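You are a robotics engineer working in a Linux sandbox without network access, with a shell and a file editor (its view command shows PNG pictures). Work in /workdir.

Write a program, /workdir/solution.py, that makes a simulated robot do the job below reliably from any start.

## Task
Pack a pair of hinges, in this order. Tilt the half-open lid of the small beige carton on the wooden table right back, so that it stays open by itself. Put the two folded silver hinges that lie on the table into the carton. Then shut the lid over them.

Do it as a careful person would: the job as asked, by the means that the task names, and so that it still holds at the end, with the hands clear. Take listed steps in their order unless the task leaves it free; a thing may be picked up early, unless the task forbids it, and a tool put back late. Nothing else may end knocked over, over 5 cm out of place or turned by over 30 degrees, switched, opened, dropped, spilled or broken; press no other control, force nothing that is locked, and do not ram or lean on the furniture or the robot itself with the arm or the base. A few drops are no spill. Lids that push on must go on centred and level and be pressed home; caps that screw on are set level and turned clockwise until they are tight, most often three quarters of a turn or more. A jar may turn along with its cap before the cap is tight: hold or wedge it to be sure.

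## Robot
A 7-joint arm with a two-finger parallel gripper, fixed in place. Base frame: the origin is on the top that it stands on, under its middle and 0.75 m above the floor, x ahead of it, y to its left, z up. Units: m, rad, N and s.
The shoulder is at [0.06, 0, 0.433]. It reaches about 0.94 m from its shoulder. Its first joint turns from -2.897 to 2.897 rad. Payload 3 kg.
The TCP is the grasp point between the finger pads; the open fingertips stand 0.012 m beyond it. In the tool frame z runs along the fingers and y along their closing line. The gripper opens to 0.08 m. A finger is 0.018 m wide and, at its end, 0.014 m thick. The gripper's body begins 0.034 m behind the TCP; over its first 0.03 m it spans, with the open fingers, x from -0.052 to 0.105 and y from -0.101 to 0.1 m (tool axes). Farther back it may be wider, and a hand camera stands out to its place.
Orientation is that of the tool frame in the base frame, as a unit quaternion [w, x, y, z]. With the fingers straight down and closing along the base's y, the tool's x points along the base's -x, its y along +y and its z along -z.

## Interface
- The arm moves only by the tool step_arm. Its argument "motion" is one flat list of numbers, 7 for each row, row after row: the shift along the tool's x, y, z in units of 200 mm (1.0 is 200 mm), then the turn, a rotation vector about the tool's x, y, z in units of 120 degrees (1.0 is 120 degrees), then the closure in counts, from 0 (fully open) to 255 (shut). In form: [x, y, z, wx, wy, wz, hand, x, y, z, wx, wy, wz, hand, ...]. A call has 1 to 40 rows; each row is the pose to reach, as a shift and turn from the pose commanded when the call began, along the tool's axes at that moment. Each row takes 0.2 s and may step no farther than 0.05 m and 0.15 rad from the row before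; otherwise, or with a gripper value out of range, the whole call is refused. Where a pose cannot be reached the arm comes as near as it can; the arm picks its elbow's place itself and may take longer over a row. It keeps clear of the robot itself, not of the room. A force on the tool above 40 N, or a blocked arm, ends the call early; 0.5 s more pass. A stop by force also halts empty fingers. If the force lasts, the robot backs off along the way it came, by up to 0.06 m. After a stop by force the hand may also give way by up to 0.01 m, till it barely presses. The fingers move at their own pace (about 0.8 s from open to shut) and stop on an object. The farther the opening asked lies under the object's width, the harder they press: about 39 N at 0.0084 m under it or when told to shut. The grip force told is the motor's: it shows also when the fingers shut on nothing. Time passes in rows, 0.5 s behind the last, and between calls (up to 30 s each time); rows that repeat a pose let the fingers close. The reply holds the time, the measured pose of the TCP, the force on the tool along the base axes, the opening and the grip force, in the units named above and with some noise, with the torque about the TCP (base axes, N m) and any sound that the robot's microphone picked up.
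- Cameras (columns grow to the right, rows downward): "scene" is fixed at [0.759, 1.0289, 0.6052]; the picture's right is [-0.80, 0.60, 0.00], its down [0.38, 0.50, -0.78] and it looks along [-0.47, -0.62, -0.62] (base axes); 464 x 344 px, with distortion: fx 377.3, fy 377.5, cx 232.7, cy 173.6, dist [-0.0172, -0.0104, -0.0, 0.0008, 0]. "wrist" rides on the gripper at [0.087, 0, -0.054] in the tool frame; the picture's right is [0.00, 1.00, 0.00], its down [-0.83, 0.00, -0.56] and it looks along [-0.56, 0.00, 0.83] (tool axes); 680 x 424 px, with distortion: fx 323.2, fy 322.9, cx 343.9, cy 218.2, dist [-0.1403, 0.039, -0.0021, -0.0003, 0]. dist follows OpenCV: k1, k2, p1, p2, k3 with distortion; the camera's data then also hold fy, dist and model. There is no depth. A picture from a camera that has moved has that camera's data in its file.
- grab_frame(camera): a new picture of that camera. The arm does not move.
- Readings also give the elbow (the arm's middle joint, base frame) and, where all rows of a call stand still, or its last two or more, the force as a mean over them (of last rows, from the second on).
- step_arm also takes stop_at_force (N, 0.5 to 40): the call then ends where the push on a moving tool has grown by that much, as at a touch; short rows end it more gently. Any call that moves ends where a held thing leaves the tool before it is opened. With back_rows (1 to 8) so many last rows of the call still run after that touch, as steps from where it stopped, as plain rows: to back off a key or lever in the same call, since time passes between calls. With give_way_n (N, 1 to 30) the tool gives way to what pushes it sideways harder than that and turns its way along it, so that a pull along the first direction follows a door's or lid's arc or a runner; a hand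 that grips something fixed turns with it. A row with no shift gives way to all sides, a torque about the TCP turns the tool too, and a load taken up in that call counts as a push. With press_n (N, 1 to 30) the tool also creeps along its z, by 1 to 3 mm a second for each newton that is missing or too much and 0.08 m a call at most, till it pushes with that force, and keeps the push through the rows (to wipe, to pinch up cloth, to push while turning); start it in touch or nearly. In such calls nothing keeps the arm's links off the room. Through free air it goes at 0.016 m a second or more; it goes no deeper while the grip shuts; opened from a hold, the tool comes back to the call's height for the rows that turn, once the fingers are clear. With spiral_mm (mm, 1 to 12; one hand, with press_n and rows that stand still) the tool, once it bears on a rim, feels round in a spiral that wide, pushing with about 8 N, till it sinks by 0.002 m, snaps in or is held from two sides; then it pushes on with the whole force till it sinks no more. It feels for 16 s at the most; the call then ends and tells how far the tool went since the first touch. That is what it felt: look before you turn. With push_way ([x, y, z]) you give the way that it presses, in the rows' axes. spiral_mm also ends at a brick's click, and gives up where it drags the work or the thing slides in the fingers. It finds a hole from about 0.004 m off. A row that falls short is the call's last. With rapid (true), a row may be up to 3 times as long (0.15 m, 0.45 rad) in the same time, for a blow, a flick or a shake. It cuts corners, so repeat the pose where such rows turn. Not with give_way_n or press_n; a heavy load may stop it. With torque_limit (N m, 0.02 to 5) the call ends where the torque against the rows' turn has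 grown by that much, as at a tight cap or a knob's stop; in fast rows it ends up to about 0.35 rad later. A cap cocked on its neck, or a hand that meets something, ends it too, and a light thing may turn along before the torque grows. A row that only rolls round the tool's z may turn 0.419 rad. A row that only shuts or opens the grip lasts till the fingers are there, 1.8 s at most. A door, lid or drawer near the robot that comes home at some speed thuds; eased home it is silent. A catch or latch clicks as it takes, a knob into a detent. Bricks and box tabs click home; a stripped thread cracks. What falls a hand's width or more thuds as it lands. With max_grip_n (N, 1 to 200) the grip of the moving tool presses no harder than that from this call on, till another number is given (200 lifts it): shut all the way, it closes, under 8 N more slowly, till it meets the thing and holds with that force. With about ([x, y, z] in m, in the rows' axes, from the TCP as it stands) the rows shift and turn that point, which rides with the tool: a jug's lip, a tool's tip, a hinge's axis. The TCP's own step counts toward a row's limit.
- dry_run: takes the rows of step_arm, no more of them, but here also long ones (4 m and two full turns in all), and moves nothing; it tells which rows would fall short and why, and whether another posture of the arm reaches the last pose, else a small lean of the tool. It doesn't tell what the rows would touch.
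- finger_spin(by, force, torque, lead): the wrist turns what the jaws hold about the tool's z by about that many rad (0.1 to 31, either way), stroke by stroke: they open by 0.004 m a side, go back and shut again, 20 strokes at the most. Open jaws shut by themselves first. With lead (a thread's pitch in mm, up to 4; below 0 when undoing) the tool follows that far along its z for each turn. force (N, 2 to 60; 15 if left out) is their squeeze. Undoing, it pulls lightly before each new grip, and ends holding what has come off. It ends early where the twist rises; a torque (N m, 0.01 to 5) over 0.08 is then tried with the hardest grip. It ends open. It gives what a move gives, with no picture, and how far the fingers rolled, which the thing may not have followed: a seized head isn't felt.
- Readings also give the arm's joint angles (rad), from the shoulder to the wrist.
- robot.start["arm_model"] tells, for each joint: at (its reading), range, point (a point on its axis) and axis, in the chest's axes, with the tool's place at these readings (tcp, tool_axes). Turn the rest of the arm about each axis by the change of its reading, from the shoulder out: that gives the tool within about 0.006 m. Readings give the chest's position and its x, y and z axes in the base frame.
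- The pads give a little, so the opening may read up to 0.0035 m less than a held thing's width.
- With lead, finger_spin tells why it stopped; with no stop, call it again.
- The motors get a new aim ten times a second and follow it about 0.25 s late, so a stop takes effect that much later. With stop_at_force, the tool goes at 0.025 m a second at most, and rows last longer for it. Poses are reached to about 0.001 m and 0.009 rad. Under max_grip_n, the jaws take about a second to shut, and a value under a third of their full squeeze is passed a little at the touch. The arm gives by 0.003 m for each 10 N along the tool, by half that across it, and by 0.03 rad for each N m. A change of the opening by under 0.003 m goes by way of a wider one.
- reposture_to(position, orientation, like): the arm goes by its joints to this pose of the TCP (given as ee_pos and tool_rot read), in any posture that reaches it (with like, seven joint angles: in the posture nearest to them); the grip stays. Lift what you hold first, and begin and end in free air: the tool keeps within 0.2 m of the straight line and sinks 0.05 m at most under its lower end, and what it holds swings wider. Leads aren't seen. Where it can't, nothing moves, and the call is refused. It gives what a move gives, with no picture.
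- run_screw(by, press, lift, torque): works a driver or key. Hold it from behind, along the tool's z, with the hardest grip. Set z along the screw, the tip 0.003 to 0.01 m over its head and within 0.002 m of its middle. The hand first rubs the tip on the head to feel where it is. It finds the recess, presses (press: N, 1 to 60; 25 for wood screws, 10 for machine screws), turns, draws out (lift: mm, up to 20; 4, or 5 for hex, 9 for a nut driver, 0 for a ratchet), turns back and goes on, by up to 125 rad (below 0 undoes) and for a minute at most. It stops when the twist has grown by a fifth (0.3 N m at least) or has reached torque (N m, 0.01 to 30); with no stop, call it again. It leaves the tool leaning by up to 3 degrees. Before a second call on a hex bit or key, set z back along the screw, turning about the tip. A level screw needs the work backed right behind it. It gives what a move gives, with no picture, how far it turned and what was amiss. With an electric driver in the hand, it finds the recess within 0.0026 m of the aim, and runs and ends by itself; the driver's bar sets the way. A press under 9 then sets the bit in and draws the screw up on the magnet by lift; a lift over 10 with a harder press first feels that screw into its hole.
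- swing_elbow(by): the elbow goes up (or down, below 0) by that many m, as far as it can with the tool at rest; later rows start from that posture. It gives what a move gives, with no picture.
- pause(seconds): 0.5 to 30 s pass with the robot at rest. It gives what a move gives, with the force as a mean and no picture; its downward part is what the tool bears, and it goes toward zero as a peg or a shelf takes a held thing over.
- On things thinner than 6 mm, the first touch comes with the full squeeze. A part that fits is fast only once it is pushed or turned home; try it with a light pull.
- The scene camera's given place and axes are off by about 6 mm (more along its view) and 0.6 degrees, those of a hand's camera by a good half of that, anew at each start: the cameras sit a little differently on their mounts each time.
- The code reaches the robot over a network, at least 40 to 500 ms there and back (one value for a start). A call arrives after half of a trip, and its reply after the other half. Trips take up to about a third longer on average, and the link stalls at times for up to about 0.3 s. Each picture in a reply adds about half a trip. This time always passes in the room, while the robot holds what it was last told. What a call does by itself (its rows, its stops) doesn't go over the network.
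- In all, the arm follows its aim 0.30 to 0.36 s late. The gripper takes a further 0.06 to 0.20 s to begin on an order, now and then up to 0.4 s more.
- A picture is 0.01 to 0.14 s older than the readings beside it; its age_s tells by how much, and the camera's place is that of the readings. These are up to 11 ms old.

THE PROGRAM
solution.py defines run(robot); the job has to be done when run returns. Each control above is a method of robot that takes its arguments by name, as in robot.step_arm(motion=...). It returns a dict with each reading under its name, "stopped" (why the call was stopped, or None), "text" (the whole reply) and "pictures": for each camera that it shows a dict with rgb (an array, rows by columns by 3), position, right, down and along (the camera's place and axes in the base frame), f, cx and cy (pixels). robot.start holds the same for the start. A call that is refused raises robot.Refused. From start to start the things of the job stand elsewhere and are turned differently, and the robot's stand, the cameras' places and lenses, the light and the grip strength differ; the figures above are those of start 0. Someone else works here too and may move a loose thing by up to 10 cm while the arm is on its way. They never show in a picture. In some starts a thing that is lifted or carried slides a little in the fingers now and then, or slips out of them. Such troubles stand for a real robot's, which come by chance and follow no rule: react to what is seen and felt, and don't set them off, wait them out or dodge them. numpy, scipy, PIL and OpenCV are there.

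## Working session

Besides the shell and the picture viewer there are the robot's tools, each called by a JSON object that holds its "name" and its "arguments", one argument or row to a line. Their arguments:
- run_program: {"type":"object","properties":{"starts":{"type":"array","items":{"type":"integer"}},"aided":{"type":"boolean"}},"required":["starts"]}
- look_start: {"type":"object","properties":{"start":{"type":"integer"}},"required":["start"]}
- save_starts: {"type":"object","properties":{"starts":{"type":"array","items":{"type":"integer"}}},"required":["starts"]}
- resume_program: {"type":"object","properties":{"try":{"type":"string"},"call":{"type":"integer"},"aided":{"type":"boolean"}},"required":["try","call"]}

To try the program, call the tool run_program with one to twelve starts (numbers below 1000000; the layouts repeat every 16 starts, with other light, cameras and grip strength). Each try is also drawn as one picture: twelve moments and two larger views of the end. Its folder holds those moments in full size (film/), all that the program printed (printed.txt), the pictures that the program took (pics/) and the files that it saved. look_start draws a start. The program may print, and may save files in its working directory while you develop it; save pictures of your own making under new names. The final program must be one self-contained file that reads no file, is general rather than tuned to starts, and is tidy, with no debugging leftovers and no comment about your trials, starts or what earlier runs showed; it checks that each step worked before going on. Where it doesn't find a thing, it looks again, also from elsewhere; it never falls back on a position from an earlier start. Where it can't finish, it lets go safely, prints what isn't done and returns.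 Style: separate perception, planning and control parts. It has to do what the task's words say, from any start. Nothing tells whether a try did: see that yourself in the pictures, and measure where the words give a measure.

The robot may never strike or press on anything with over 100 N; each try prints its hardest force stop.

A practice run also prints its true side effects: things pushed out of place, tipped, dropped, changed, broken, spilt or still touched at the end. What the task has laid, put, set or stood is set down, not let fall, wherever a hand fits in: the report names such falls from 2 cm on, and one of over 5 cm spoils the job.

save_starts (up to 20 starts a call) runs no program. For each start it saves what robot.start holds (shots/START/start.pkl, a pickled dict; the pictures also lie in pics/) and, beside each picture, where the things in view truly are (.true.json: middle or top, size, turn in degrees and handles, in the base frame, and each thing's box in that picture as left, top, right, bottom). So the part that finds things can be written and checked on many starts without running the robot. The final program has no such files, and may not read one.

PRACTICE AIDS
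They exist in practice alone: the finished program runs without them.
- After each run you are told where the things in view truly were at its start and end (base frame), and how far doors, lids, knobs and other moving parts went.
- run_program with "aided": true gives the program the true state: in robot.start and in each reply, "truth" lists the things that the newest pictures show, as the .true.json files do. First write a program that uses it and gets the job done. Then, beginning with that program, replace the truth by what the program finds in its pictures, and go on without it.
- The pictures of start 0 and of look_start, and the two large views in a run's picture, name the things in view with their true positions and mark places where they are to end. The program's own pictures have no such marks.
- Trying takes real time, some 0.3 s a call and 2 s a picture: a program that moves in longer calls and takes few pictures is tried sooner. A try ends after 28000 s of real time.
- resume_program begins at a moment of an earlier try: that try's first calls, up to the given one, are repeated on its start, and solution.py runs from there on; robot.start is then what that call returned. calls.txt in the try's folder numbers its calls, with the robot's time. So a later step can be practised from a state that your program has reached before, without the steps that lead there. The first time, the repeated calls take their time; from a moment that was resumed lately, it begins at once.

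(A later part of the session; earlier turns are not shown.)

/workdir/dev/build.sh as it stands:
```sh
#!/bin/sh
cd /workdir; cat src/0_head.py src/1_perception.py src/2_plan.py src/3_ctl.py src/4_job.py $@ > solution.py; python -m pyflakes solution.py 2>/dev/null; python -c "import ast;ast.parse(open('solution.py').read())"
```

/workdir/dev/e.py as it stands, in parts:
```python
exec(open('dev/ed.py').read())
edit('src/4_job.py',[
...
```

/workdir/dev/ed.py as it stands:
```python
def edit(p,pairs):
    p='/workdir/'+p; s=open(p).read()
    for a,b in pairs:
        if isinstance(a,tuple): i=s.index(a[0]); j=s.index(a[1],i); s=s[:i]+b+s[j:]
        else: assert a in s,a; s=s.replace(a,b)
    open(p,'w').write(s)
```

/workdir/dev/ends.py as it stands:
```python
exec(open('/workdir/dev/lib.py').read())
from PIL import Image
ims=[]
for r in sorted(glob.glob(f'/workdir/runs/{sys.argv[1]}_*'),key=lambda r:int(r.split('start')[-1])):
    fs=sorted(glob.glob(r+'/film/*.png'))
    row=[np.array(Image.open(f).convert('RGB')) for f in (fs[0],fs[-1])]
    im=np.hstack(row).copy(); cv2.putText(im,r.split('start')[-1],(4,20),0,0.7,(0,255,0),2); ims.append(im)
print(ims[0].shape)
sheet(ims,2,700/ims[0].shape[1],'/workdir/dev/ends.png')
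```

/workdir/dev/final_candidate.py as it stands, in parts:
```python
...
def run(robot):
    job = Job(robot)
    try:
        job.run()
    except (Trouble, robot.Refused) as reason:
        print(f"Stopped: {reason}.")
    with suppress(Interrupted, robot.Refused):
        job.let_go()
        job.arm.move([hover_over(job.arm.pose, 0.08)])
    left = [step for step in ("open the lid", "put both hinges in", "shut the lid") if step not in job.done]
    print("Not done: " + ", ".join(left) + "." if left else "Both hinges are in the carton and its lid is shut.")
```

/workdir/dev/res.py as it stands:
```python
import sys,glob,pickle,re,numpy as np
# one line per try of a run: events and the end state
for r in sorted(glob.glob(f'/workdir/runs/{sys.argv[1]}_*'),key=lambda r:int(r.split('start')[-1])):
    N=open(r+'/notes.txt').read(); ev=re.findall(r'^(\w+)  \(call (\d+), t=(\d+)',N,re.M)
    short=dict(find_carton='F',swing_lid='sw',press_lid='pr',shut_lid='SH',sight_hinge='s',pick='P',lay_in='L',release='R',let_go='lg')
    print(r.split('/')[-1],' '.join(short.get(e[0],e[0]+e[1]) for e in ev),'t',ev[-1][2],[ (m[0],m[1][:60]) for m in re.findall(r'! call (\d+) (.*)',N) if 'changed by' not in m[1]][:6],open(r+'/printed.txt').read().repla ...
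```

{"name": "run_program", "arguments": {
  "starts": [120005,120007,120010,120011,120012,120013,120014,120015,120001,120002,120004,120008]
}}

```text
start 120005: the program ran to its end; ended at 312 s after 143 calls; force stops 0; side effects: none; picture: runs/052_start120005/film.png
truly, at the start (base frame, m): carton lid middle [0.431, 0.347, 0.045], turned to 65.0 degrees (shut 0.0, open 150.0); butt hinge middle [0.475, 0.491, 0.003], turned -125.0 degrees; hinge carton top [0.424, 0.354, 0.001], turned -135.0 degrees; butt hinge middle [0.488, 0.308, 0.003], turned -36.0 degrees; twin electrodes middle [0.561, 0.005, 0.135], slid to -0.0 (shut 0.0, open 0.031); bench welder main switch middle [0.479, -0.149, 0.106], turned to 0.0 degrees (shut 0.0, open 90.0); welding shuttle middle [0.507, 0.002, 0.028], slid to 0.0 (shut 0.0, open 0.105); bench welder weld button middle [0.474, -0.247, 0.211], slid to -0.0 (shut 0.0, open 0.005); bench welder heat dial middle [0.43, -0.197, 0.106], turned to 0.0 degrees (shut -50.0, open 50.0); bench welder counter reset button middle [0.384, -0.247, 0.107], slid to -0.0 (shut 0.0, open 0.003); steel flap blank middle [0.318, -0.141, 0.001], turned -114.0 degrees; hinge leaf middle [0.486, 0.309, 0.005], turned to 180.0 degrees (shut 180.0, open 0.0); hinge carton middle [0.424, 0.354, 0.014], turned -135.0 degrees
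truly, at the end (base frame, m): carton lid middle [0.419, 0.359, 0.027], turned to -0.0 degrees (shut 0.0, open 150.0); hinge carton top [0.421, 0.357, 0.001], turned -135.0 degrees; hinge carton middle [0.421, 0.357, 0.014], turned -135.0 degrees; twin electrodes middle [0.561, 0.005, 0.135], slid to -0.0 (shut 0.0, open 0.031); welding shuttle middle [0.507, 0.002, 0.028], slid to 0.0 (shut 0.0, open 0.105)
truly, parts that move: carton lid turns from 0 (shut) to 150 (open) degrees: 65 at the start, -0 to 150 on the way, -0 at the end; twin electrodes slides from 0 (shut) to 31 (open) mm: -0 at the start, -0 to -0 on the way, -0 at the end; bench welder main switch turns from 0 (shut) to 90 (open) degrees: 0 at the start, 0 to 0 on the way, 0 at the end; welding shuttle slides from 0 (shut) to 105 (open) mm: 0 at the start, 0 to 0 on the way, 0 at the end; bench welder weld button slides from 0 (shut) to 5 (open) mm: -0 at the start, -0 to -0 on the way, -0 at the end; bench welder heat dial turns from -50 (shut) to 50 (open) degrees: 0 at the start, 0 to 0 on the way, 0 at the end; bench welder counter reset button slides from 0 (shut) to 3 (open) mm: -0 at the start, -0 to -0 on the way, -0 at the end; hinge leaf turns from 180 (shut) to 0 (open) degrees: 180 at the start, 180 to 180 on the way, 180 at the end
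Trying again: test drop
Both hinges are in the carton and its lid is shut.

start 120007: the program ran to its end; ended at 253 s after 118 calls; force stops 0; side effects: none; picture: runs/052_start120007/film.png
truly, at the start (base frame, m): carton lid middle [0.431, 0.347, 0.045], turned to 65.0 degrees (shut 0.0, open 150.0); butt hinge middle [0.364, 0.392, 0.003], turned 32.0 degrees; hinge carton top [0.424, 0.354, 0.001], turned -135.0 degrees; butt hinge middle [0.191, 0.277, 0.003], turned 35.0 degrees; hinge leaf middle [0.19, 0.276, 0.005], turned to 180.0 degrees (shut 180.0, open 0.0); hinge leaf middle [0.363, 0.391, 0.005], turned to 180.0 degrees (shut 180.0, open 0.0); hinge carton middle [0.424, 0.354, 0.014], turned -135.0 degrees
truly, at the end (base frame, m): carton lid middle [0.419, 0.359, 0.027], turned to -0.0 degrees (shut 0.0, open 150.0); hinge carton top [0.42, 0.357, 0.001], turned -135.0 degrees; hinge carton middle [0.42, 0.357, 0.014], turned -135.0 degrees; twin electrodes middle [0.561, 0.005, 0.135], slid to -0.0 (shut 0.0, open 0.031); welding shuttle middle [0.507, 0.002, 0.028], slid to 0.0 (shut 0.0, open 0.105)
truly, parts that move: carton lid turns from 0 (shut) to 150 (open) degrees: 65 at the start, -0 to 150 on the way, -0 at the end; hinge leaf turns from 180 (shut) to 0 (open) degrees: 180 at the start, 180 to 180 on the way, 180 at the end; hinge leaf turns from 180 (shut) to 0 (open) degrees: 180 at the start, 180 to 180 on the way, 180 at the end; twin electrodes slides from 0 (shut) to 31 (open) mm: -0 at the start, -0 to -0 on the way, -0 at the end; welding shuttle slides from 0 (shut) to 105 (open) mm: 0 at the start, 0 to 0 on the way, 0 at the end; hinge leaf turns from 180 (shut) to 0 (open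) degrees: 180 at the start, 180 to 180 on the way, 180 at the end; hinge leaf turns from 180 (shut) to 0 (open) degrees: 179.9 at the start, 179.9 to 179.9 on the way, 179.9 at the end; hinge leaf turns from 180 (shut) to 0 (open) degrees: 180 at the start, 180 to 180 on the way, 180 at the end
Trying again: test drop
Both hinges are in the carton and its lid is shut.

start 120010: the program ran to its end; ended at 300 s after 136 calls; force stops 0; side effects: none; picture: runs/052_start120010/film.png
truly, at the start (base frame, m): carton lid middle [0.395, 0.312, 0.045], turned to 65.0 degrees (shut 0.0, open 150.0); butt hinge middle [0.3, 0.428, 0.003], turned -57.0 degrees; hinge carton top [0.389, 0.318, 0.001], turned -135.0 degrees; butt hinge middle [0.28, 0.264, 0.003], turned 37.0 degrees; hinge carton middle [0.389, 0.318, 0.014], turned -135.0 degrees; hinge leaf middle [0.299, 0.43, 0.005], turned to 180.0 degrees (shut 180.0, open 0.0); hinge leaf middle [0.278, 0.263, 0.005], turned to 180.0 degrees (shut 180.0, open 0.0); twin electrodes middle [0.525, -0.03, 0.135], slid to -0.0 (shut 0.0, open 0.031)
truly, at the end (base frame, m): carton lid middle [0.386, 0.322, 0.027], turned to -0.0 degrees (shut 0.0, open 150.0); hinge carton top [0.388, 0.321, 0.001], turned -135.0 degrees; hinge carton middle [0.388, 0.321, 0.014], turned -135.0 degrees; twin electrodes middle [0.525, -0.03, 0.135], slid to -0.0 (shut 0.0, open 0.031); welding shuttle middle [0.472, -0.033, 0.028], slid to 0.0 (shut 0.0, open 0.105)
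truly, parts that move: carton lid turns from 0 (shut) to 150 (open) degrees: 65 at the start, -0 to 150 on the way, -0 at the end; hinge leaf turns from 180 (shut) to 0 (open) degrees: 180 at the start, 180 to 180 on the way, 180 at the end; hinge leaf turns from 180 (shut) to 0 (open) degrees: 180 at the start, 180 to 180 on the way, 180 at the end; twin electrodes slides from 0 (shut) to 31 (open) mm: -0 at the start, -0 to -0 on the way, -0 at the end; welding shuttle slides from 0 (shut) to 105 (open) mm: 0 at the start, 0 to 0 on the way, 0 at the end; hinge leaf turns from 180 (shut) to 0 (open) degrees: 180 at the start, 180 to 180 on the way, 180 at the end; hinge leaf turns from 180 (shut) to 0 (open) degrees: 179.9 at the start, 179.9 to 179.9 on the way, 179.9 at the end; hinge leaf turns from 180 (shut) to 0 (open) degrees: 180 at the start, 180 to 180 on the way, 180 at the end
Trying again: test drop
Both hinges are in the carton and its lid is shut.

start 120011: the program ran to its end; ended at 262 s after 121 calls; force stops 0; side effects: none; picture: runs/052_start120011/film.png
truly, at the start (base frame, m): carton lid middle [0.431, 0.347, 0.045], turned to 65.0 degrees (shut 0.0, open 150.0); butt hinge middle [0.657, 0.472, 0.003], turned -47.0 degrees; hinge carton top [0.424, 0.354, 0.001], turned -135.0 degrees; butt hinge middle [0.371, 0.418, 0.003], turned 177.0 degrees; hinge leaf middle [0.373, 0.417, 0.005], turned to 180.0 degrees (shut 180.0, open 0.0); hinge carton middle [0.424, 0.354, 0.014], turned -135.0 degrees
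truly, at the end (base frame, m): carton lid middle [0.417, 0.362, 0.027], turned to -0.0 degrees (shut 0.0, open 150.0); hinge carton top [0.419, 0.36, 0.001], turned -135.0 degrees; hinge carton middle [0.419, 0.36, 0.014], turned -135.0 degrees; twin electrodes middle [0.561, 0.005, 0.135], slid to -0.0 (shut 0.0, open 0.031); welding shuttle middle [0.507, 0.002, 0.028], slid to 0.0 (shut 0.0, open 0.105)
truly, parts that move: carton lid turns from 0 (shut) to 150 (open) degrees: 65 at the start, -0 to 150 on the way, -0 at the end; hinge leaf turns from 180 (shut) to 0 (open) degrees: 180 at the start, 180 to 180 on the way, 180 at the end; hinge leaf turns from 180 (shut) to 0 (open) degrees: 180 at the start, 180 to 180 on the way, 180 at the end; hinge leaf turns from 180 (shut) to 0 (open) degrees: 180 at the start, 180 to 180 on the way, 180 at the end; twin electrodes slides from 0 (shut) to 31 (open) mm: -0 at the start, -0 to -0 on the way, -0 at the end; welding shuttle slides from 0 (shut) to 105 (open) mm: 0 at the start, 0 to 0 on the way, 0 at the end; hinge leaf turns from 180 (shut) to 0 (open) degrees: 180 at the start, 180 to 180 on the way, 180 at the end; hinge leaf turns from 180 (shut) to 0 (open) degrees: 180 at the start, 180 to 180 on the way, 180 at the end
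Trying again: stopped in row 16: the held thing left the tool; the commanded pose is now the measured one
Both hinges are in the carton and its lid is shut.

start 120012: the program ran to its end; ended at 318 s after 134 calls; force stops 0; side effects: none; picture: runs/052_start120012/film.png
truly, at the start (base frame, m): carton lid middle [0.55, -0.059, 0.045], turned to 65.0 degrees (shut 0.0, open 150.0); butt hinge middle [0.742, -0.14, 0.003], turned 163.0 degrees; hinge carton top [0.55, -0.05, 0.001], turned 180.0 degrees; butt hinge middle [0.3, 0.01, 0.003], turned 134.0 degrees; twin electrodes middle [0.4, -0.393, 0.135], slid to -0.0 (shut 0.0, open 0.031); hinge carton middle [0.55, -0.05, 0.014], turned 180.0 degrees; hinge leaf middle [0.743, -0.14, 0.005], turned to 180.0 degrees (shut 180.0, open 0.0); welding shuttle middle [0.36, -0.357, 0.028], slid to 0.0 (shut 0.0, open 0.105); hinge leaf middle [0.301, 0.009, 0.005], turned to 180.0 degrees (shut 180.0, open 0.0); bench welder main switch middle [0.233, -0.444, 0.106], turned to 0.0 degrees (shut 0.0, open 90.0)
truly, at the end (base frame, m): carton lid middle [0.549, -0.041, 0.027], turned to -0.0 degrees (shut 0.0, open 150.0); hinge carton top [0.549, -0.043, 0.001], turned -180.0 degrees; hinge carton middle [0.549, -0.043, 0.014], turned -180.0 degrees; twin electrodes middle [0.4, -0.393, 0.135], slid to -0.0 (shut 0.0, open 0.031); welding shuttle middle [0.36, -0.357, 0.028], slid to 0.0 (shut 0.0, open 0.105)
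truly, parts that move: carton lid turns from 0 (shut) to 150 (open) degrees: 65 at the start, -0 to 150 on the way, -0 at the end; twin electrodes slides from 0 (shut) to 31 (open) mm: -0 at the start, -0 to -0 on the way, -0 at the end; hinge leaf turns from 180 (shut) to 0 (open) degrees: 180 at the start, 180 to 180 on the way, 180 at the end; welding shuttle slides from 0 (shut) to 105 (open) mm: 0 at the start, 0 to 0 on the way, 0 at the end; hinge leaf turns from 180 (shut) to 0 (open) degrees: 180 at the start, 180 to 180 on the way, 180 at the end; bench welder main switch turns from 0 (shut) to 90 (open) degrees: 0 at the start, 0 to 0 on the way, 0 at the end; hinge leaf turns from 180 (shut) to 0 (open) degrees: 180 at the start, 179.3 to 180 on the way, 179.3 at the end; hinge leaf turns from 180 (shut) to 0 (open) degrees: 179.4 at the start, 179.4 to 179.4 on the way, 179.4 at the end
Trying again: test drop
Both hinges are in the carton and its lid is shut.

start 120013: the program ran to its end; ended at 222 s after 99 calls; force stops 0; side effects: none; picture: runs/052_start120013/film.png
truly, at the start (base frame, m): carton lid middle [0.431, 0.347, 0.045], turned to 65.0 degrees (shut 0.0, open 150.0); butt hinge middle [0.602, 0.493, 0.003], turned -2.0 degrees; hinge carton top [0.424, 0.354, 0.001], turned -135.0 degrees; butt hinge middle [0.375, 0.407, 0.003], turned 109.0 degrees; hinge leaf middle [0.376, 0.406, 0.005], turned to 180.0 degrees (shut 180.0, open 0.0); hinge carton middle [0.424, 0.354, 0.014], turned -135.0 degrees
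truly, at the end (base frame, m): carton lid middle [0.417, 0.362, 0.027], turned to -0.0 degrees (shut 0.0, open 150.0); hinge carton top [0.419, 0.361, 0.001], turned -135.0 degrees; hinge carton middle [0.419, 0.361, 0.014], turned -135.0 degrees; twin electrodes middle [0.561, 0.005, 0.135], slid to -0.0 (shut 0.0, open 0.031); welding shuttle middle [0.507, 0.002, 0.028], slid to 0.0 (shut 0.0, open 0.105)
truly, parts that move: carton lid turns from 0 (shut) to 150 (open) degrees: 65 at the start, -0 to 150 on the way, -0 at the end; hinge leaf turns from 180 (shut) to 0 (open) degrees: 180 at the start, 180 to 180 on the way, 180 at the end; hinge leaf turns from 180 (shut) to 0 (open) degrees: 180 at the start, 180 to 180 on the way, 180 at the end; hinge leaf turns from 180 (shut) to 0 (open) degrees: 180 at the start, 180 to 180 on the way, 180 at the end; twin electrodes slides from 0 (shut) to 31 (open) mm: -0 at the start, -0 to -0 on the way, -0 at the end; welding shuttle slides from 0 (shut) to 105 (open) mm: 0 at the start, 0 to 0 on the way, 0 at the end; hinge leaf turns from 180 (shut) to 0 (open) degrees: 180 at the start, 180 to 180 on the way, 180 at the end; hinge leaf turns from 180 (shut) to 0 (open) degrees: 180 at the start, 180 to 180 on the way, 180 at the end
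Trying again: the hinge left the fingers
Both hinges are in the carton and its lid is shut.

start 120014: the program ran to its end; ended at 246 s after 119 calls; force stops 0; side effects: none; picture: runs/052_start120014/film.png
truly, at the start (base frame, m): carton lid middle [0.395, 0.312, 0.045], turned to 65.0 degrees (shut 0.0, open 150.0); butt hinge middle [0.474, 0.501, 0.003], turned 9.0 degrees; hinge carton top [0.389, 0.318, 0.001], turned -135.0 degrees; butt hinge middle [0.335, 0.179, 0.003], turned -145.0 degrees; twin electrodes middle [0.525, -0.03, 0.135], slid to -0.0 (shut 0.0, open 0.031); hinge leaf middle [0.336, 0.18, 0.005], turned to 180.0 degrees (shut 180.0, open 0.0); welding shuttle middle [0.472, -0.033, 0.028], slid to 0.0 (shut 0.0, open 0.105); hinge carton middle [0.389, 0.318, 0.014], turned -135.0 degrees; bench welder main switch middle [0.443, -0.184, 0.106], turned to 0.0 degrees (shut 0.0, open 90.0)
truly, at the end (base frame, m): carton lid middle [0.384, 0.325, 0.027], turned to -0.0 degrees (shut 0.0, open 150.0); hinge carton top [0.385, 0.324, 0.001], turned -135.0 degrees; hinge carton middle [0.385, 0.324, 0.014], turned -135.0 degrees; twin electrodes middle [0.525, -0.03, 0.135], slid to -0.0 (shut 0.0, open 0.031); welding shuttle middle [0.472, -0.033, 0.028], slid to 0.0 (shut 0.0, open 0.105)
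truly, parts that move: carton lid turns from 0 (shut) to 150 (open) degrees: 65 at the start, -0 to 150 on the way, -0 at the end; twin electrodes slides from 0 (shut) to 31 (open) mm: -0 at the start, -0 to -0 on the way, -0 at the end; hinge leaf turns from 180 (shut) to 0 (open) degrees: 180 at the start, 180 to 180 on the way, 180 at the end; welding shuttle slides from 0 (shut) to 105 (open) mm: 0 at the start, 0 to 0 on the way, 0 at the end; bench welder main switch turns from 0 (shut) to 90 (open) degrees: 0 at the start, 0 to 0 on the way, 0 at the end; hinge leaf turns from 180 (shut) to 0 (open) degrees: 180 at the start, 180 to 180 on the way, 180 at the end; hinge leaf turns from 180 (shut) to 0 (open) degrees: 180 at the start, 180 to 180 on the way, 180 at the end; bench welder heat dial turns from -50 (shut) to 50 (open) degrees: 0 at the start, 0 to 0 on the way, 0 at the end
Trying again: test drop
Both hinges are in the carton and its lid is shut.

start 120015: the program ran to its end; ended at 263 s after 118 calls; force stops 0; side effects: none; picture: runs/052_start120015/film.png
truly, at the start (base frame, m): carton lid middle [0.55, -0.059, 0.045], turned to 65.0 degrees (shut 0.0, open 150.0); butt hinge middle [0.809, 0.026, 0.003], turned 161.0 degrees; hinge carton top [0.55, -0.05, 0.001], turned 180.0 degrees; butt hinge middle [0.272, -0.017, 0.003], turned 76.0 degrees; hinge carton middle [0.55, -0.05, 0.014], turned 180.0 degrees; hinge leaf middle [0.272, -0.019, 0.005], turned to 180.0 degrees (shut 180.0, open 0.0); twin electrodes middle [0.4, -0.393, 0.135], slid to -0.0 (shut 0.0, open 0.031); hinge leaf middle [0.81, 0.026, 0.005], turned to 180.0 degrees (shut 180.0, open 0.0)
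truly, at the end (base frame, m): carton lid middle [0.55, -0.037, 0.027], turned to -0.0 degrees (shut 0.0, open 150.0); hinge carton top [0.55, -0.039, 0.001], turned 180.0 degrees; hinge carton middle [0.55, -0.039, 0.014], turned 180.0 degrees; twin electrodes middle [0.4, -0.393, 0.135], slid to -0.0 (shut 0.0, open 0.031); welding shuttle middle [0.36, -0.357, 0.028], slid to 0.0 (shut 0.0, open 0.105)
truly, parts that move: carton lid turns from 0 (shut) to 150 (open) degrees: 65 at the start, -0 to 150 on the way, -0 at the end; hinge leaf turns from 180 (shut) to 0 (open) degrees: 180 at the start, 180 to 180 on the way, 180 at the end; twin electrodes slides from 0 (shut) to 31 (open) mm: -0 at the start, -0 to -0 on the way, -0 at the end; hinge leaf turns from 180 (shut) to 0 (open) degrees: 180 at the start, 180 to 180 on the way, 180 at the end; welding shuttle slides from 0 (shut) to 105 (open) mm: 0 at the start, 0 to 0 on the way, 0 at the end; hinge leaf turns from 180 (shut) to 0 (open) degrees: 180 at the start, 180 to 180 on the way, 180 at the end; bench welder main switch turns from 0 (shut) to 90 (open) degrees: 0 at the start, 0 to 0 on the way, 0 at the end; bench welder heat dial turns from -50 (shut) to 50 (open) degrees: 0 at the start, 0 to 0 on the way, 0 at the end
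Trying again: test drop
Both hinges are in the carton and its lid is shut.

start 120001: the program ran to its end; ended at 248 s after 106 calls; force stops 0; side effects: none; picture: runs/052_start120001/film.png
truly, at the start (base frame, m): carton lid middle [0.395, 0.312, 0.045], turned to 65.0 degrees (shut 0.0, open 150.0); butt hinge middle [0.561, 0.489, 0.003], turned 66.0 degrees; hinge carton top [0.389, 0.318, 0.001], turned -135.0 degrees; butt hinge middle [0.27, 0.301, 0.003], turned 125.0 degrees; hinge leaf middle [0.271, 0.299, 0.005], turned to 180.0 degrees (shut 180.0, open 0.0); hinge carton middle [0.389, 0.318, 0.014], turned -135.0 degrees
truly, at the end (base frame, m): carton lid middle [0.383, 0.323, 0.027], turned to -0.0 degrees (shut 0.0, open 150.0); hinge carton top [0.385, 0.322, 0.001], turned -134.0 degrees; hinge carton middle [0.385, 0.322, 0.014], turned -134.0 degrees; welding shuttle middle [0.472, -0.033, 0.028], slid to 0.0 (shut 0.0, open 0.105)
truly, parts that move: carton lid turns from 0 (shut) to 150 (open) degrees: 65 at the start, -0 to 150 on the way, -0 at the end; hinge leaf turns from 180 (shut) to 0 (open) degrees: 180 at the start, 180 to 180 on the way, 180 at the end; hinge leaf turns from 180 (shut) to 0 (open) degrees: 180 at the start, 180 to 180 on the way, 180 at the end; hinge leaf turns from 180 (shut) to 0 (open) degrees: 180 at the start, 180 to 180 on the way, 180 at the end; twin electrodes slides from 0 (shut) to 31 (open) mm: -0 at the start, -0 to -0 on the way, -0 at the end; welding shuttle slides from 0 (shut) to 105 (open) mm: 0 at the start, 0 to 0 on the way, 0 at the end; hinge leaf turns from 180 (shut) to 0 (open) degrees: 177.8 at the start, 177.8 to 177.8 on the way,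 177.8 at the end; hinge leaf turns from 180 (shut) to 0 (open) degrees: 176.4 at the start, 176.4 to 176.4 on the way, 176.4 at the end
Trying again: the hinge left the fingers
Both hinges are in the carton and its lid is shut.

start 120002: the program ran to its end; ended at 347 s after 141 calls; force stops 0; side effects: none; picture: runs/052_start120002/film.png
truly, at the start (base frame, m): carton lid middle [0.501, 0.418, 0.045], turned to 65.0 degrees (shut 0.0, open 150.0); butt hinge middle [0.545, 0.572, 0.003], turned 128.0 degrees; hinge carton top [0.495, 0.424, 0.001], turned -135.0 degrees; butt hinge middle [0.262, 0.278, 0.003], turned 22.0 degrees; hinge leaf middle [0.26, 0.277, 0.005], turned to 180.0 degrees (shut 180.0, open 0.0)
truly, at the end (base frame, m): carton lid middle [0.491, 0.43, 0.027], turned to -0.0 degrees (shut 0.0, open 150.0); hinge carton top [0.493, 0.429, 0.001], turned -135.0 degrees; hinge carton middle [0.493, 0.429, 0.014], turned -135.0 degrees; twin electrodes middle [0.631, 0.076, 0.135], slid to -0.0 (shut 0.0, open 0.031); welding shuttle middle [0.578, 0.073, 0.028], slid to 0.0 (shut 0.0, open 0.105)
truly, parts that move: carton lid turns from 0 (shut) to 150 (open) degrees: 65 at the start, -0 to 150 on the way, -0 at the end; hinge leaf turns from 180 (shut) to 0 (open) degrees: 180 at the start, 180 to 180 on the way, 180 at the end; twin electrodes slides from 0 (shut) to 31 (open) mm: -0 at the start, -0 to -0 on the way, -0 at the end; hinge leaf turns from 180 (shut) to 0 (open) degrees: 180 at the start, 180 to 180 on the way, 180 at the end; hinge leaf turns from 180 (shut) to 0 (open) degrees: 180 at the start, 180 to 180 on the way, 180 at the end; welding shuttle slides from 0 (shut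) to 105 (open) mm: 0 at the start, 0 to 0 on the way, 0 at the end; hinge leaf turns from 180 (shut) to 0 (open) degrees: 180 at the start, 180 to 180 on the way, 180 at the end; hinge leaf turns from 180 (shut) to 0 (open) degrees: 179.9 at the start, 179.9 to 179.9 on the way, 179.9 at the end
Trying again: test drop
Both hinges are in the carton and its lid is shut.

start 120004: the program ran to its end; ended at 258 s after 114 calls; force stops 0; side effects: none; picture: runs/052_start120004/film.png
truly, at the start (base frame, m): carton lid middle [0.431, 0.347, 0.045], turned to 65.0 degrees (shut 0.0, open 150.0); butt hinge middle [0.506, 0.396, 0.003], turned -115.0 degrees; hinge carton top [0.424, 0.354, 0.001], turned -135.0 degrees; butt hinge middle [0.28, 0.111, 0.003], turned 45.0 degrees; hinge carton middle [0.424, 0.354, 0.014], turned -135.0 degrees; hinge leaf middle [0.507, 0.397, 0.005], turned to 180.0 degrees (shut 180.0, open 0.0); hinge leaf middle [0.279, 0.11, 0.005], turned to 180.0 degrees (shut 180.0, open 0.0)
truly, at the end (base frame, m): carton lid middle [0.418, 0.36, 0.027], turned to -0.0 degrees (shut 0.0, open 150.0); hinge carton top [0.42, 0.359, 0.001], turned -135.0 degrees; hinge carton middle [0.42, 0.359, 0.014], turned -135.0 degrees; twin electrodes middle [0.561, 0.005, 0.135], slid to -0.0 (shut 0.0, open 0.031); welding shuttle middle [0.507, 0.002, 0.028], slid to 0.0 (shut 0.0, open 0.105)
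truly, parts that move: carton lid turns from 0 (shut) to 150 (open) degrees: 65 at the start, -0 to 150 on the way, -0 at the end; hinge leaf turns from 180 (shut) to 0 (open) degrees: 180 at the start, 180 to 180 on the way, 180 at the end; hinge leaf turns from 180 (shut) to 0 (open) degrees: 180 at the start, 180 to 180 on the way, 180 at the end; twin electrodes slides from 0 (shut) to 31 (open) mm: -0 at the start, -0 to -0 on the way, -0 at the end; welding shuttle slides from 0 (shut) to 105 (open) mm: 0 at the start, 0 to 0 on the way, 0 at the end; hinge leaf turns from 180 (shut) to 0 (open) degrees: 180 at the start, 180 to 180 on the way, 180 at the end; hinge leaf turns from 180 (shut) to 0 (open) degrees: 180 at the start, 180 to 180 on the way, 180 at the end; hinge leaf turns from 180 (shut) to 0 (open) degrees: 179.9 at the start, 179.9 to 179.9 on the way, 179.9 at the end
Trying again: test drop
Both hinges are in the carton and its lid is shut.

start 120008: the program ran to its end; ended at 290 s after 125 calls; force stops 0; side effects: none; picture: runs/052_start120008/film.png
truly, at the start (base frame, m): carton lid middle [0.466, 0.383, 0.045], turned to 65.0 degrees (shut 0.0, open 150.0); butt hinge middle [0.588, 0.647, 0.003], turned 132.0 degrees; hinge carton top [0.46, 0.389, 0.001], turned -135.0 degrees; butt hinge middle [0.293, 0.221, 0.003], turned 99.0 degrees; hinge leaf middle [0.293, 0.219, 0.005], turned to 180.0 degrees (shut 180.0, open 0.0); hinge carton middle [0.46, 0.389, 0.014], turned -135.0 degrees; twin electrodes middle [0.596, 0.04, 0.135], slid to -0.0 (shut 0.0, open 0.031); welding shuttle middle [0.543, 0.037, 0.028], slid to 0.0 (shut 0.0, open 0.105)
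truly, at the end (base frame, m): carton lid middle [0.452, 0.398, 0.027], turned to -0.0 degrees (shut 0.0, open 150.0); hinge carton top [0.454, 0.397, 0.001], turned -134.0 degrees; hinge carton middle [0.454, 0.397, 0.014], turned -134.0 degrees; twin electrodes middle [0.596, 0.04, 0.135], slid to -0.0 (shut 0.0, open 0.031); welding shuttle middle [0.543, 0.037, 0.028], slid to 0.0 (shut 0.0, open 0.105)
truly, parts that move: carton lid turns from 0 (shut) to 150 (open) degrees: 65 at the start, -0 to 150 on the way, -0 at the end; hinge leaf turns from 180 (shut) to 0 (open) degrees: 180 at the start, 180 to 180 on the way, 180 at the end; twin electrodes slides from 0 (shut) to 31 (open) mm: -0 at the start, -0 to -0 on the way, -0 at the end; welding shuttle slides from 0 (shut) to 105 (open) mm: 0 at the start, 0 to 0 on the way, 0 at the end; hinge leaf turns from 180 (shut) to 0 (open) degrees: 180 at the start, 180 to 180 on the way, 180 at the end; hinge leaf turns from 180 (shut) to 0 (open) degrees: 180 at the start, 180 to 180 on the way, 180 at the end; bench welder main switch turns from 0 (shut) to 90 (open) degrees: 0 at the start, 0 to 0 on the way, 0 at the end; bench welder heat dial turns from -50 (shut) to 50 (open) degrees: 0 at the start, 0 to 0 on the way, 0 at the end
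Trying again: test drop
Both hinges are in the carton and its lid is shut.
```

```bash
cd /workdir; cp dev/final_candidate.py solution.py; python dev/res.py 052 | cut -c1-330; grep -h DROP runs/052_*/notes.txt; python dev/ends.py 052; grep -h -B8 -A3 "left the tool" runs/052_start120013/notes.txt runs/052_start120001/notes.txt | cut -c1-160
```

```text
052_start120001 F sw pr s P L R s P L lg s feel_in_carton83 SH SH lg t 240 [('84', 'reposture_to [1.393, 0.269, -0.489, 2.491, -0.599, 0.571, -0')] Trying again: the hinge left the fingers OK 
052_start120002 F sw pr s P L lg s drag67 s P L R s P L R SH SH lg t 339 [] Trying again: test drop OK 
052_start120004 F sw pr s P L R s P L lg s P L R SH SH lg t 251 [] Trying again: test drop OK 
052_start120005 F sw pr s drag38 s P L R s P L lg s drag91 s P L R SH SH lg t 308 [] Trying again: test drop OK 
052_start120007 F sw pr s P L R s P L lg s P L R SH SH lg t 246 [] Trying again: test drop OK 
052_start120008 F sw pr s P L R s P L lg s P L R SH SH lg t 286 [] Trying again: test drop OK 
052_start120010 F sw pr s P L R s P L lg s drag83 s P L R SH SH lg t 296 [('61', 'reposture_to [1.534, 0.051, -0.515, 2.763, -0.691, 0.618, -0')] Trying again: test drop OK 
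052_start120011 F sw pr s P L R s P L lg s P L R SH SH lg t 255 [('75', 'stopped in row 16: the held thing left the tool; the command')] Trying again: stopped in row 16: the held thing left the tool; the commanded pose is now the measured one OK 
052_start120012 F sw pr s P L R s P L lg s drag82 s P L R SH SH lg t 312 [] Trying again: test drop OK 
052_start120013 F sw pr s P L R s P L lg s feel_in_carton77 SH SH lg t 216 [] Trying again: the hinge left the fingers OK 
052_start120014 F sw pr s P L R s P L lg s P L R SH SH lg t 242 [] Trying again: test drop OK 
052_start120015 F sw pr s P L R s P L lg s P L R SH SH lg t 258 [] Trying again: test drop OK 
    DROP phase 2 at 3 of 4 (call 73)
    DROP phase 1 at 7 of 13 (call 53)
    DROP phase 0 at 20 of 24 (call 65)
    DROP phase 1 at 7 of 12 (call 77)
    DROP phase 0 at 9 of 24 (call 69)
    DROP phase 0 at 9 of 17 (call 75)
    DROP phase 0 at 20 of 20 (call 70)
    DROP phase 1 at 7 of 11 (call 69)
    DROP phase 2 at 3 of 4 (call 67)
    DROP phase 0 at 6 of 14 (call 69)
    DROP phase 0 at 7 of 21 (call 68)
(400, 1280, 3)
```

View /workdir/dev/ends.png

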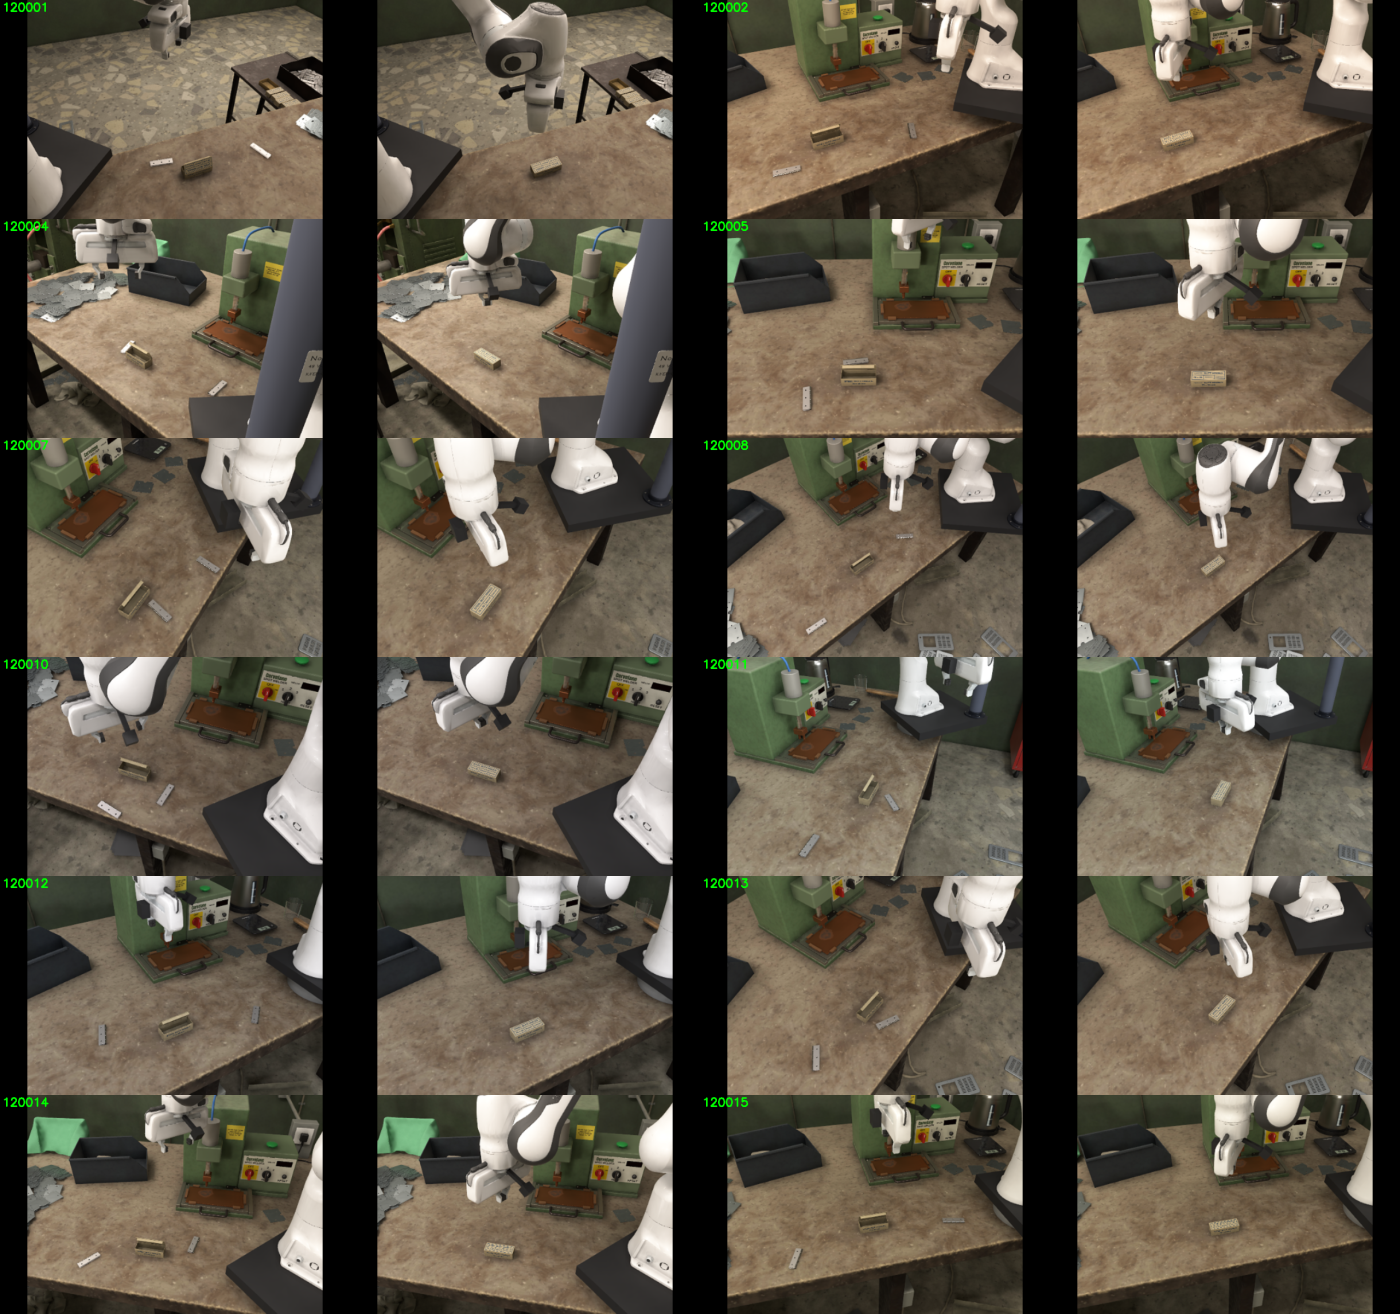

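```bash
cd /workdir; python - <<'E'
exec(open('dev/ed.py').read())
edit('src/4_job.py',[("    except (Trouble, robot.Refused) as reason:","    except (Trouble, robot.Refused, ValueError, cv2.error) as reason:")])
E
dev/build.sh; diff solution.py dev/final_candidate.py; awk 'length>120' solution.py | wc -l; grep -nE "open\(|truth|pickle|TODO|DROP|_spy|import " solution.py; grep -n "print(" solution.py
```

```text
1616c1616
<     except (Trouble, robot.Refused, ValueError, cv2.error) as reason:
---
>     except (Trouble, robot.Refused) as reason:
0
6:from contextlib import suppress
7:from copy import copy
8:from dataclasses import astuple, dataclass, replace
9:from functools import cache
10:from itertools import combinations, pairwise, product
12:import cv2
13:import numpy as np
14:from scipy.optimize import least_squares, minimize
15:from scipy.spatial.transform import Rotation
1222:                print(f"Trying again: {reason}")
1617:        print(f"Stopped: {reason}.")
1622:    print("Not done: " + ", ".join(left) + "." if left else "Both hinges are in the carton and its lid is shut.")
```

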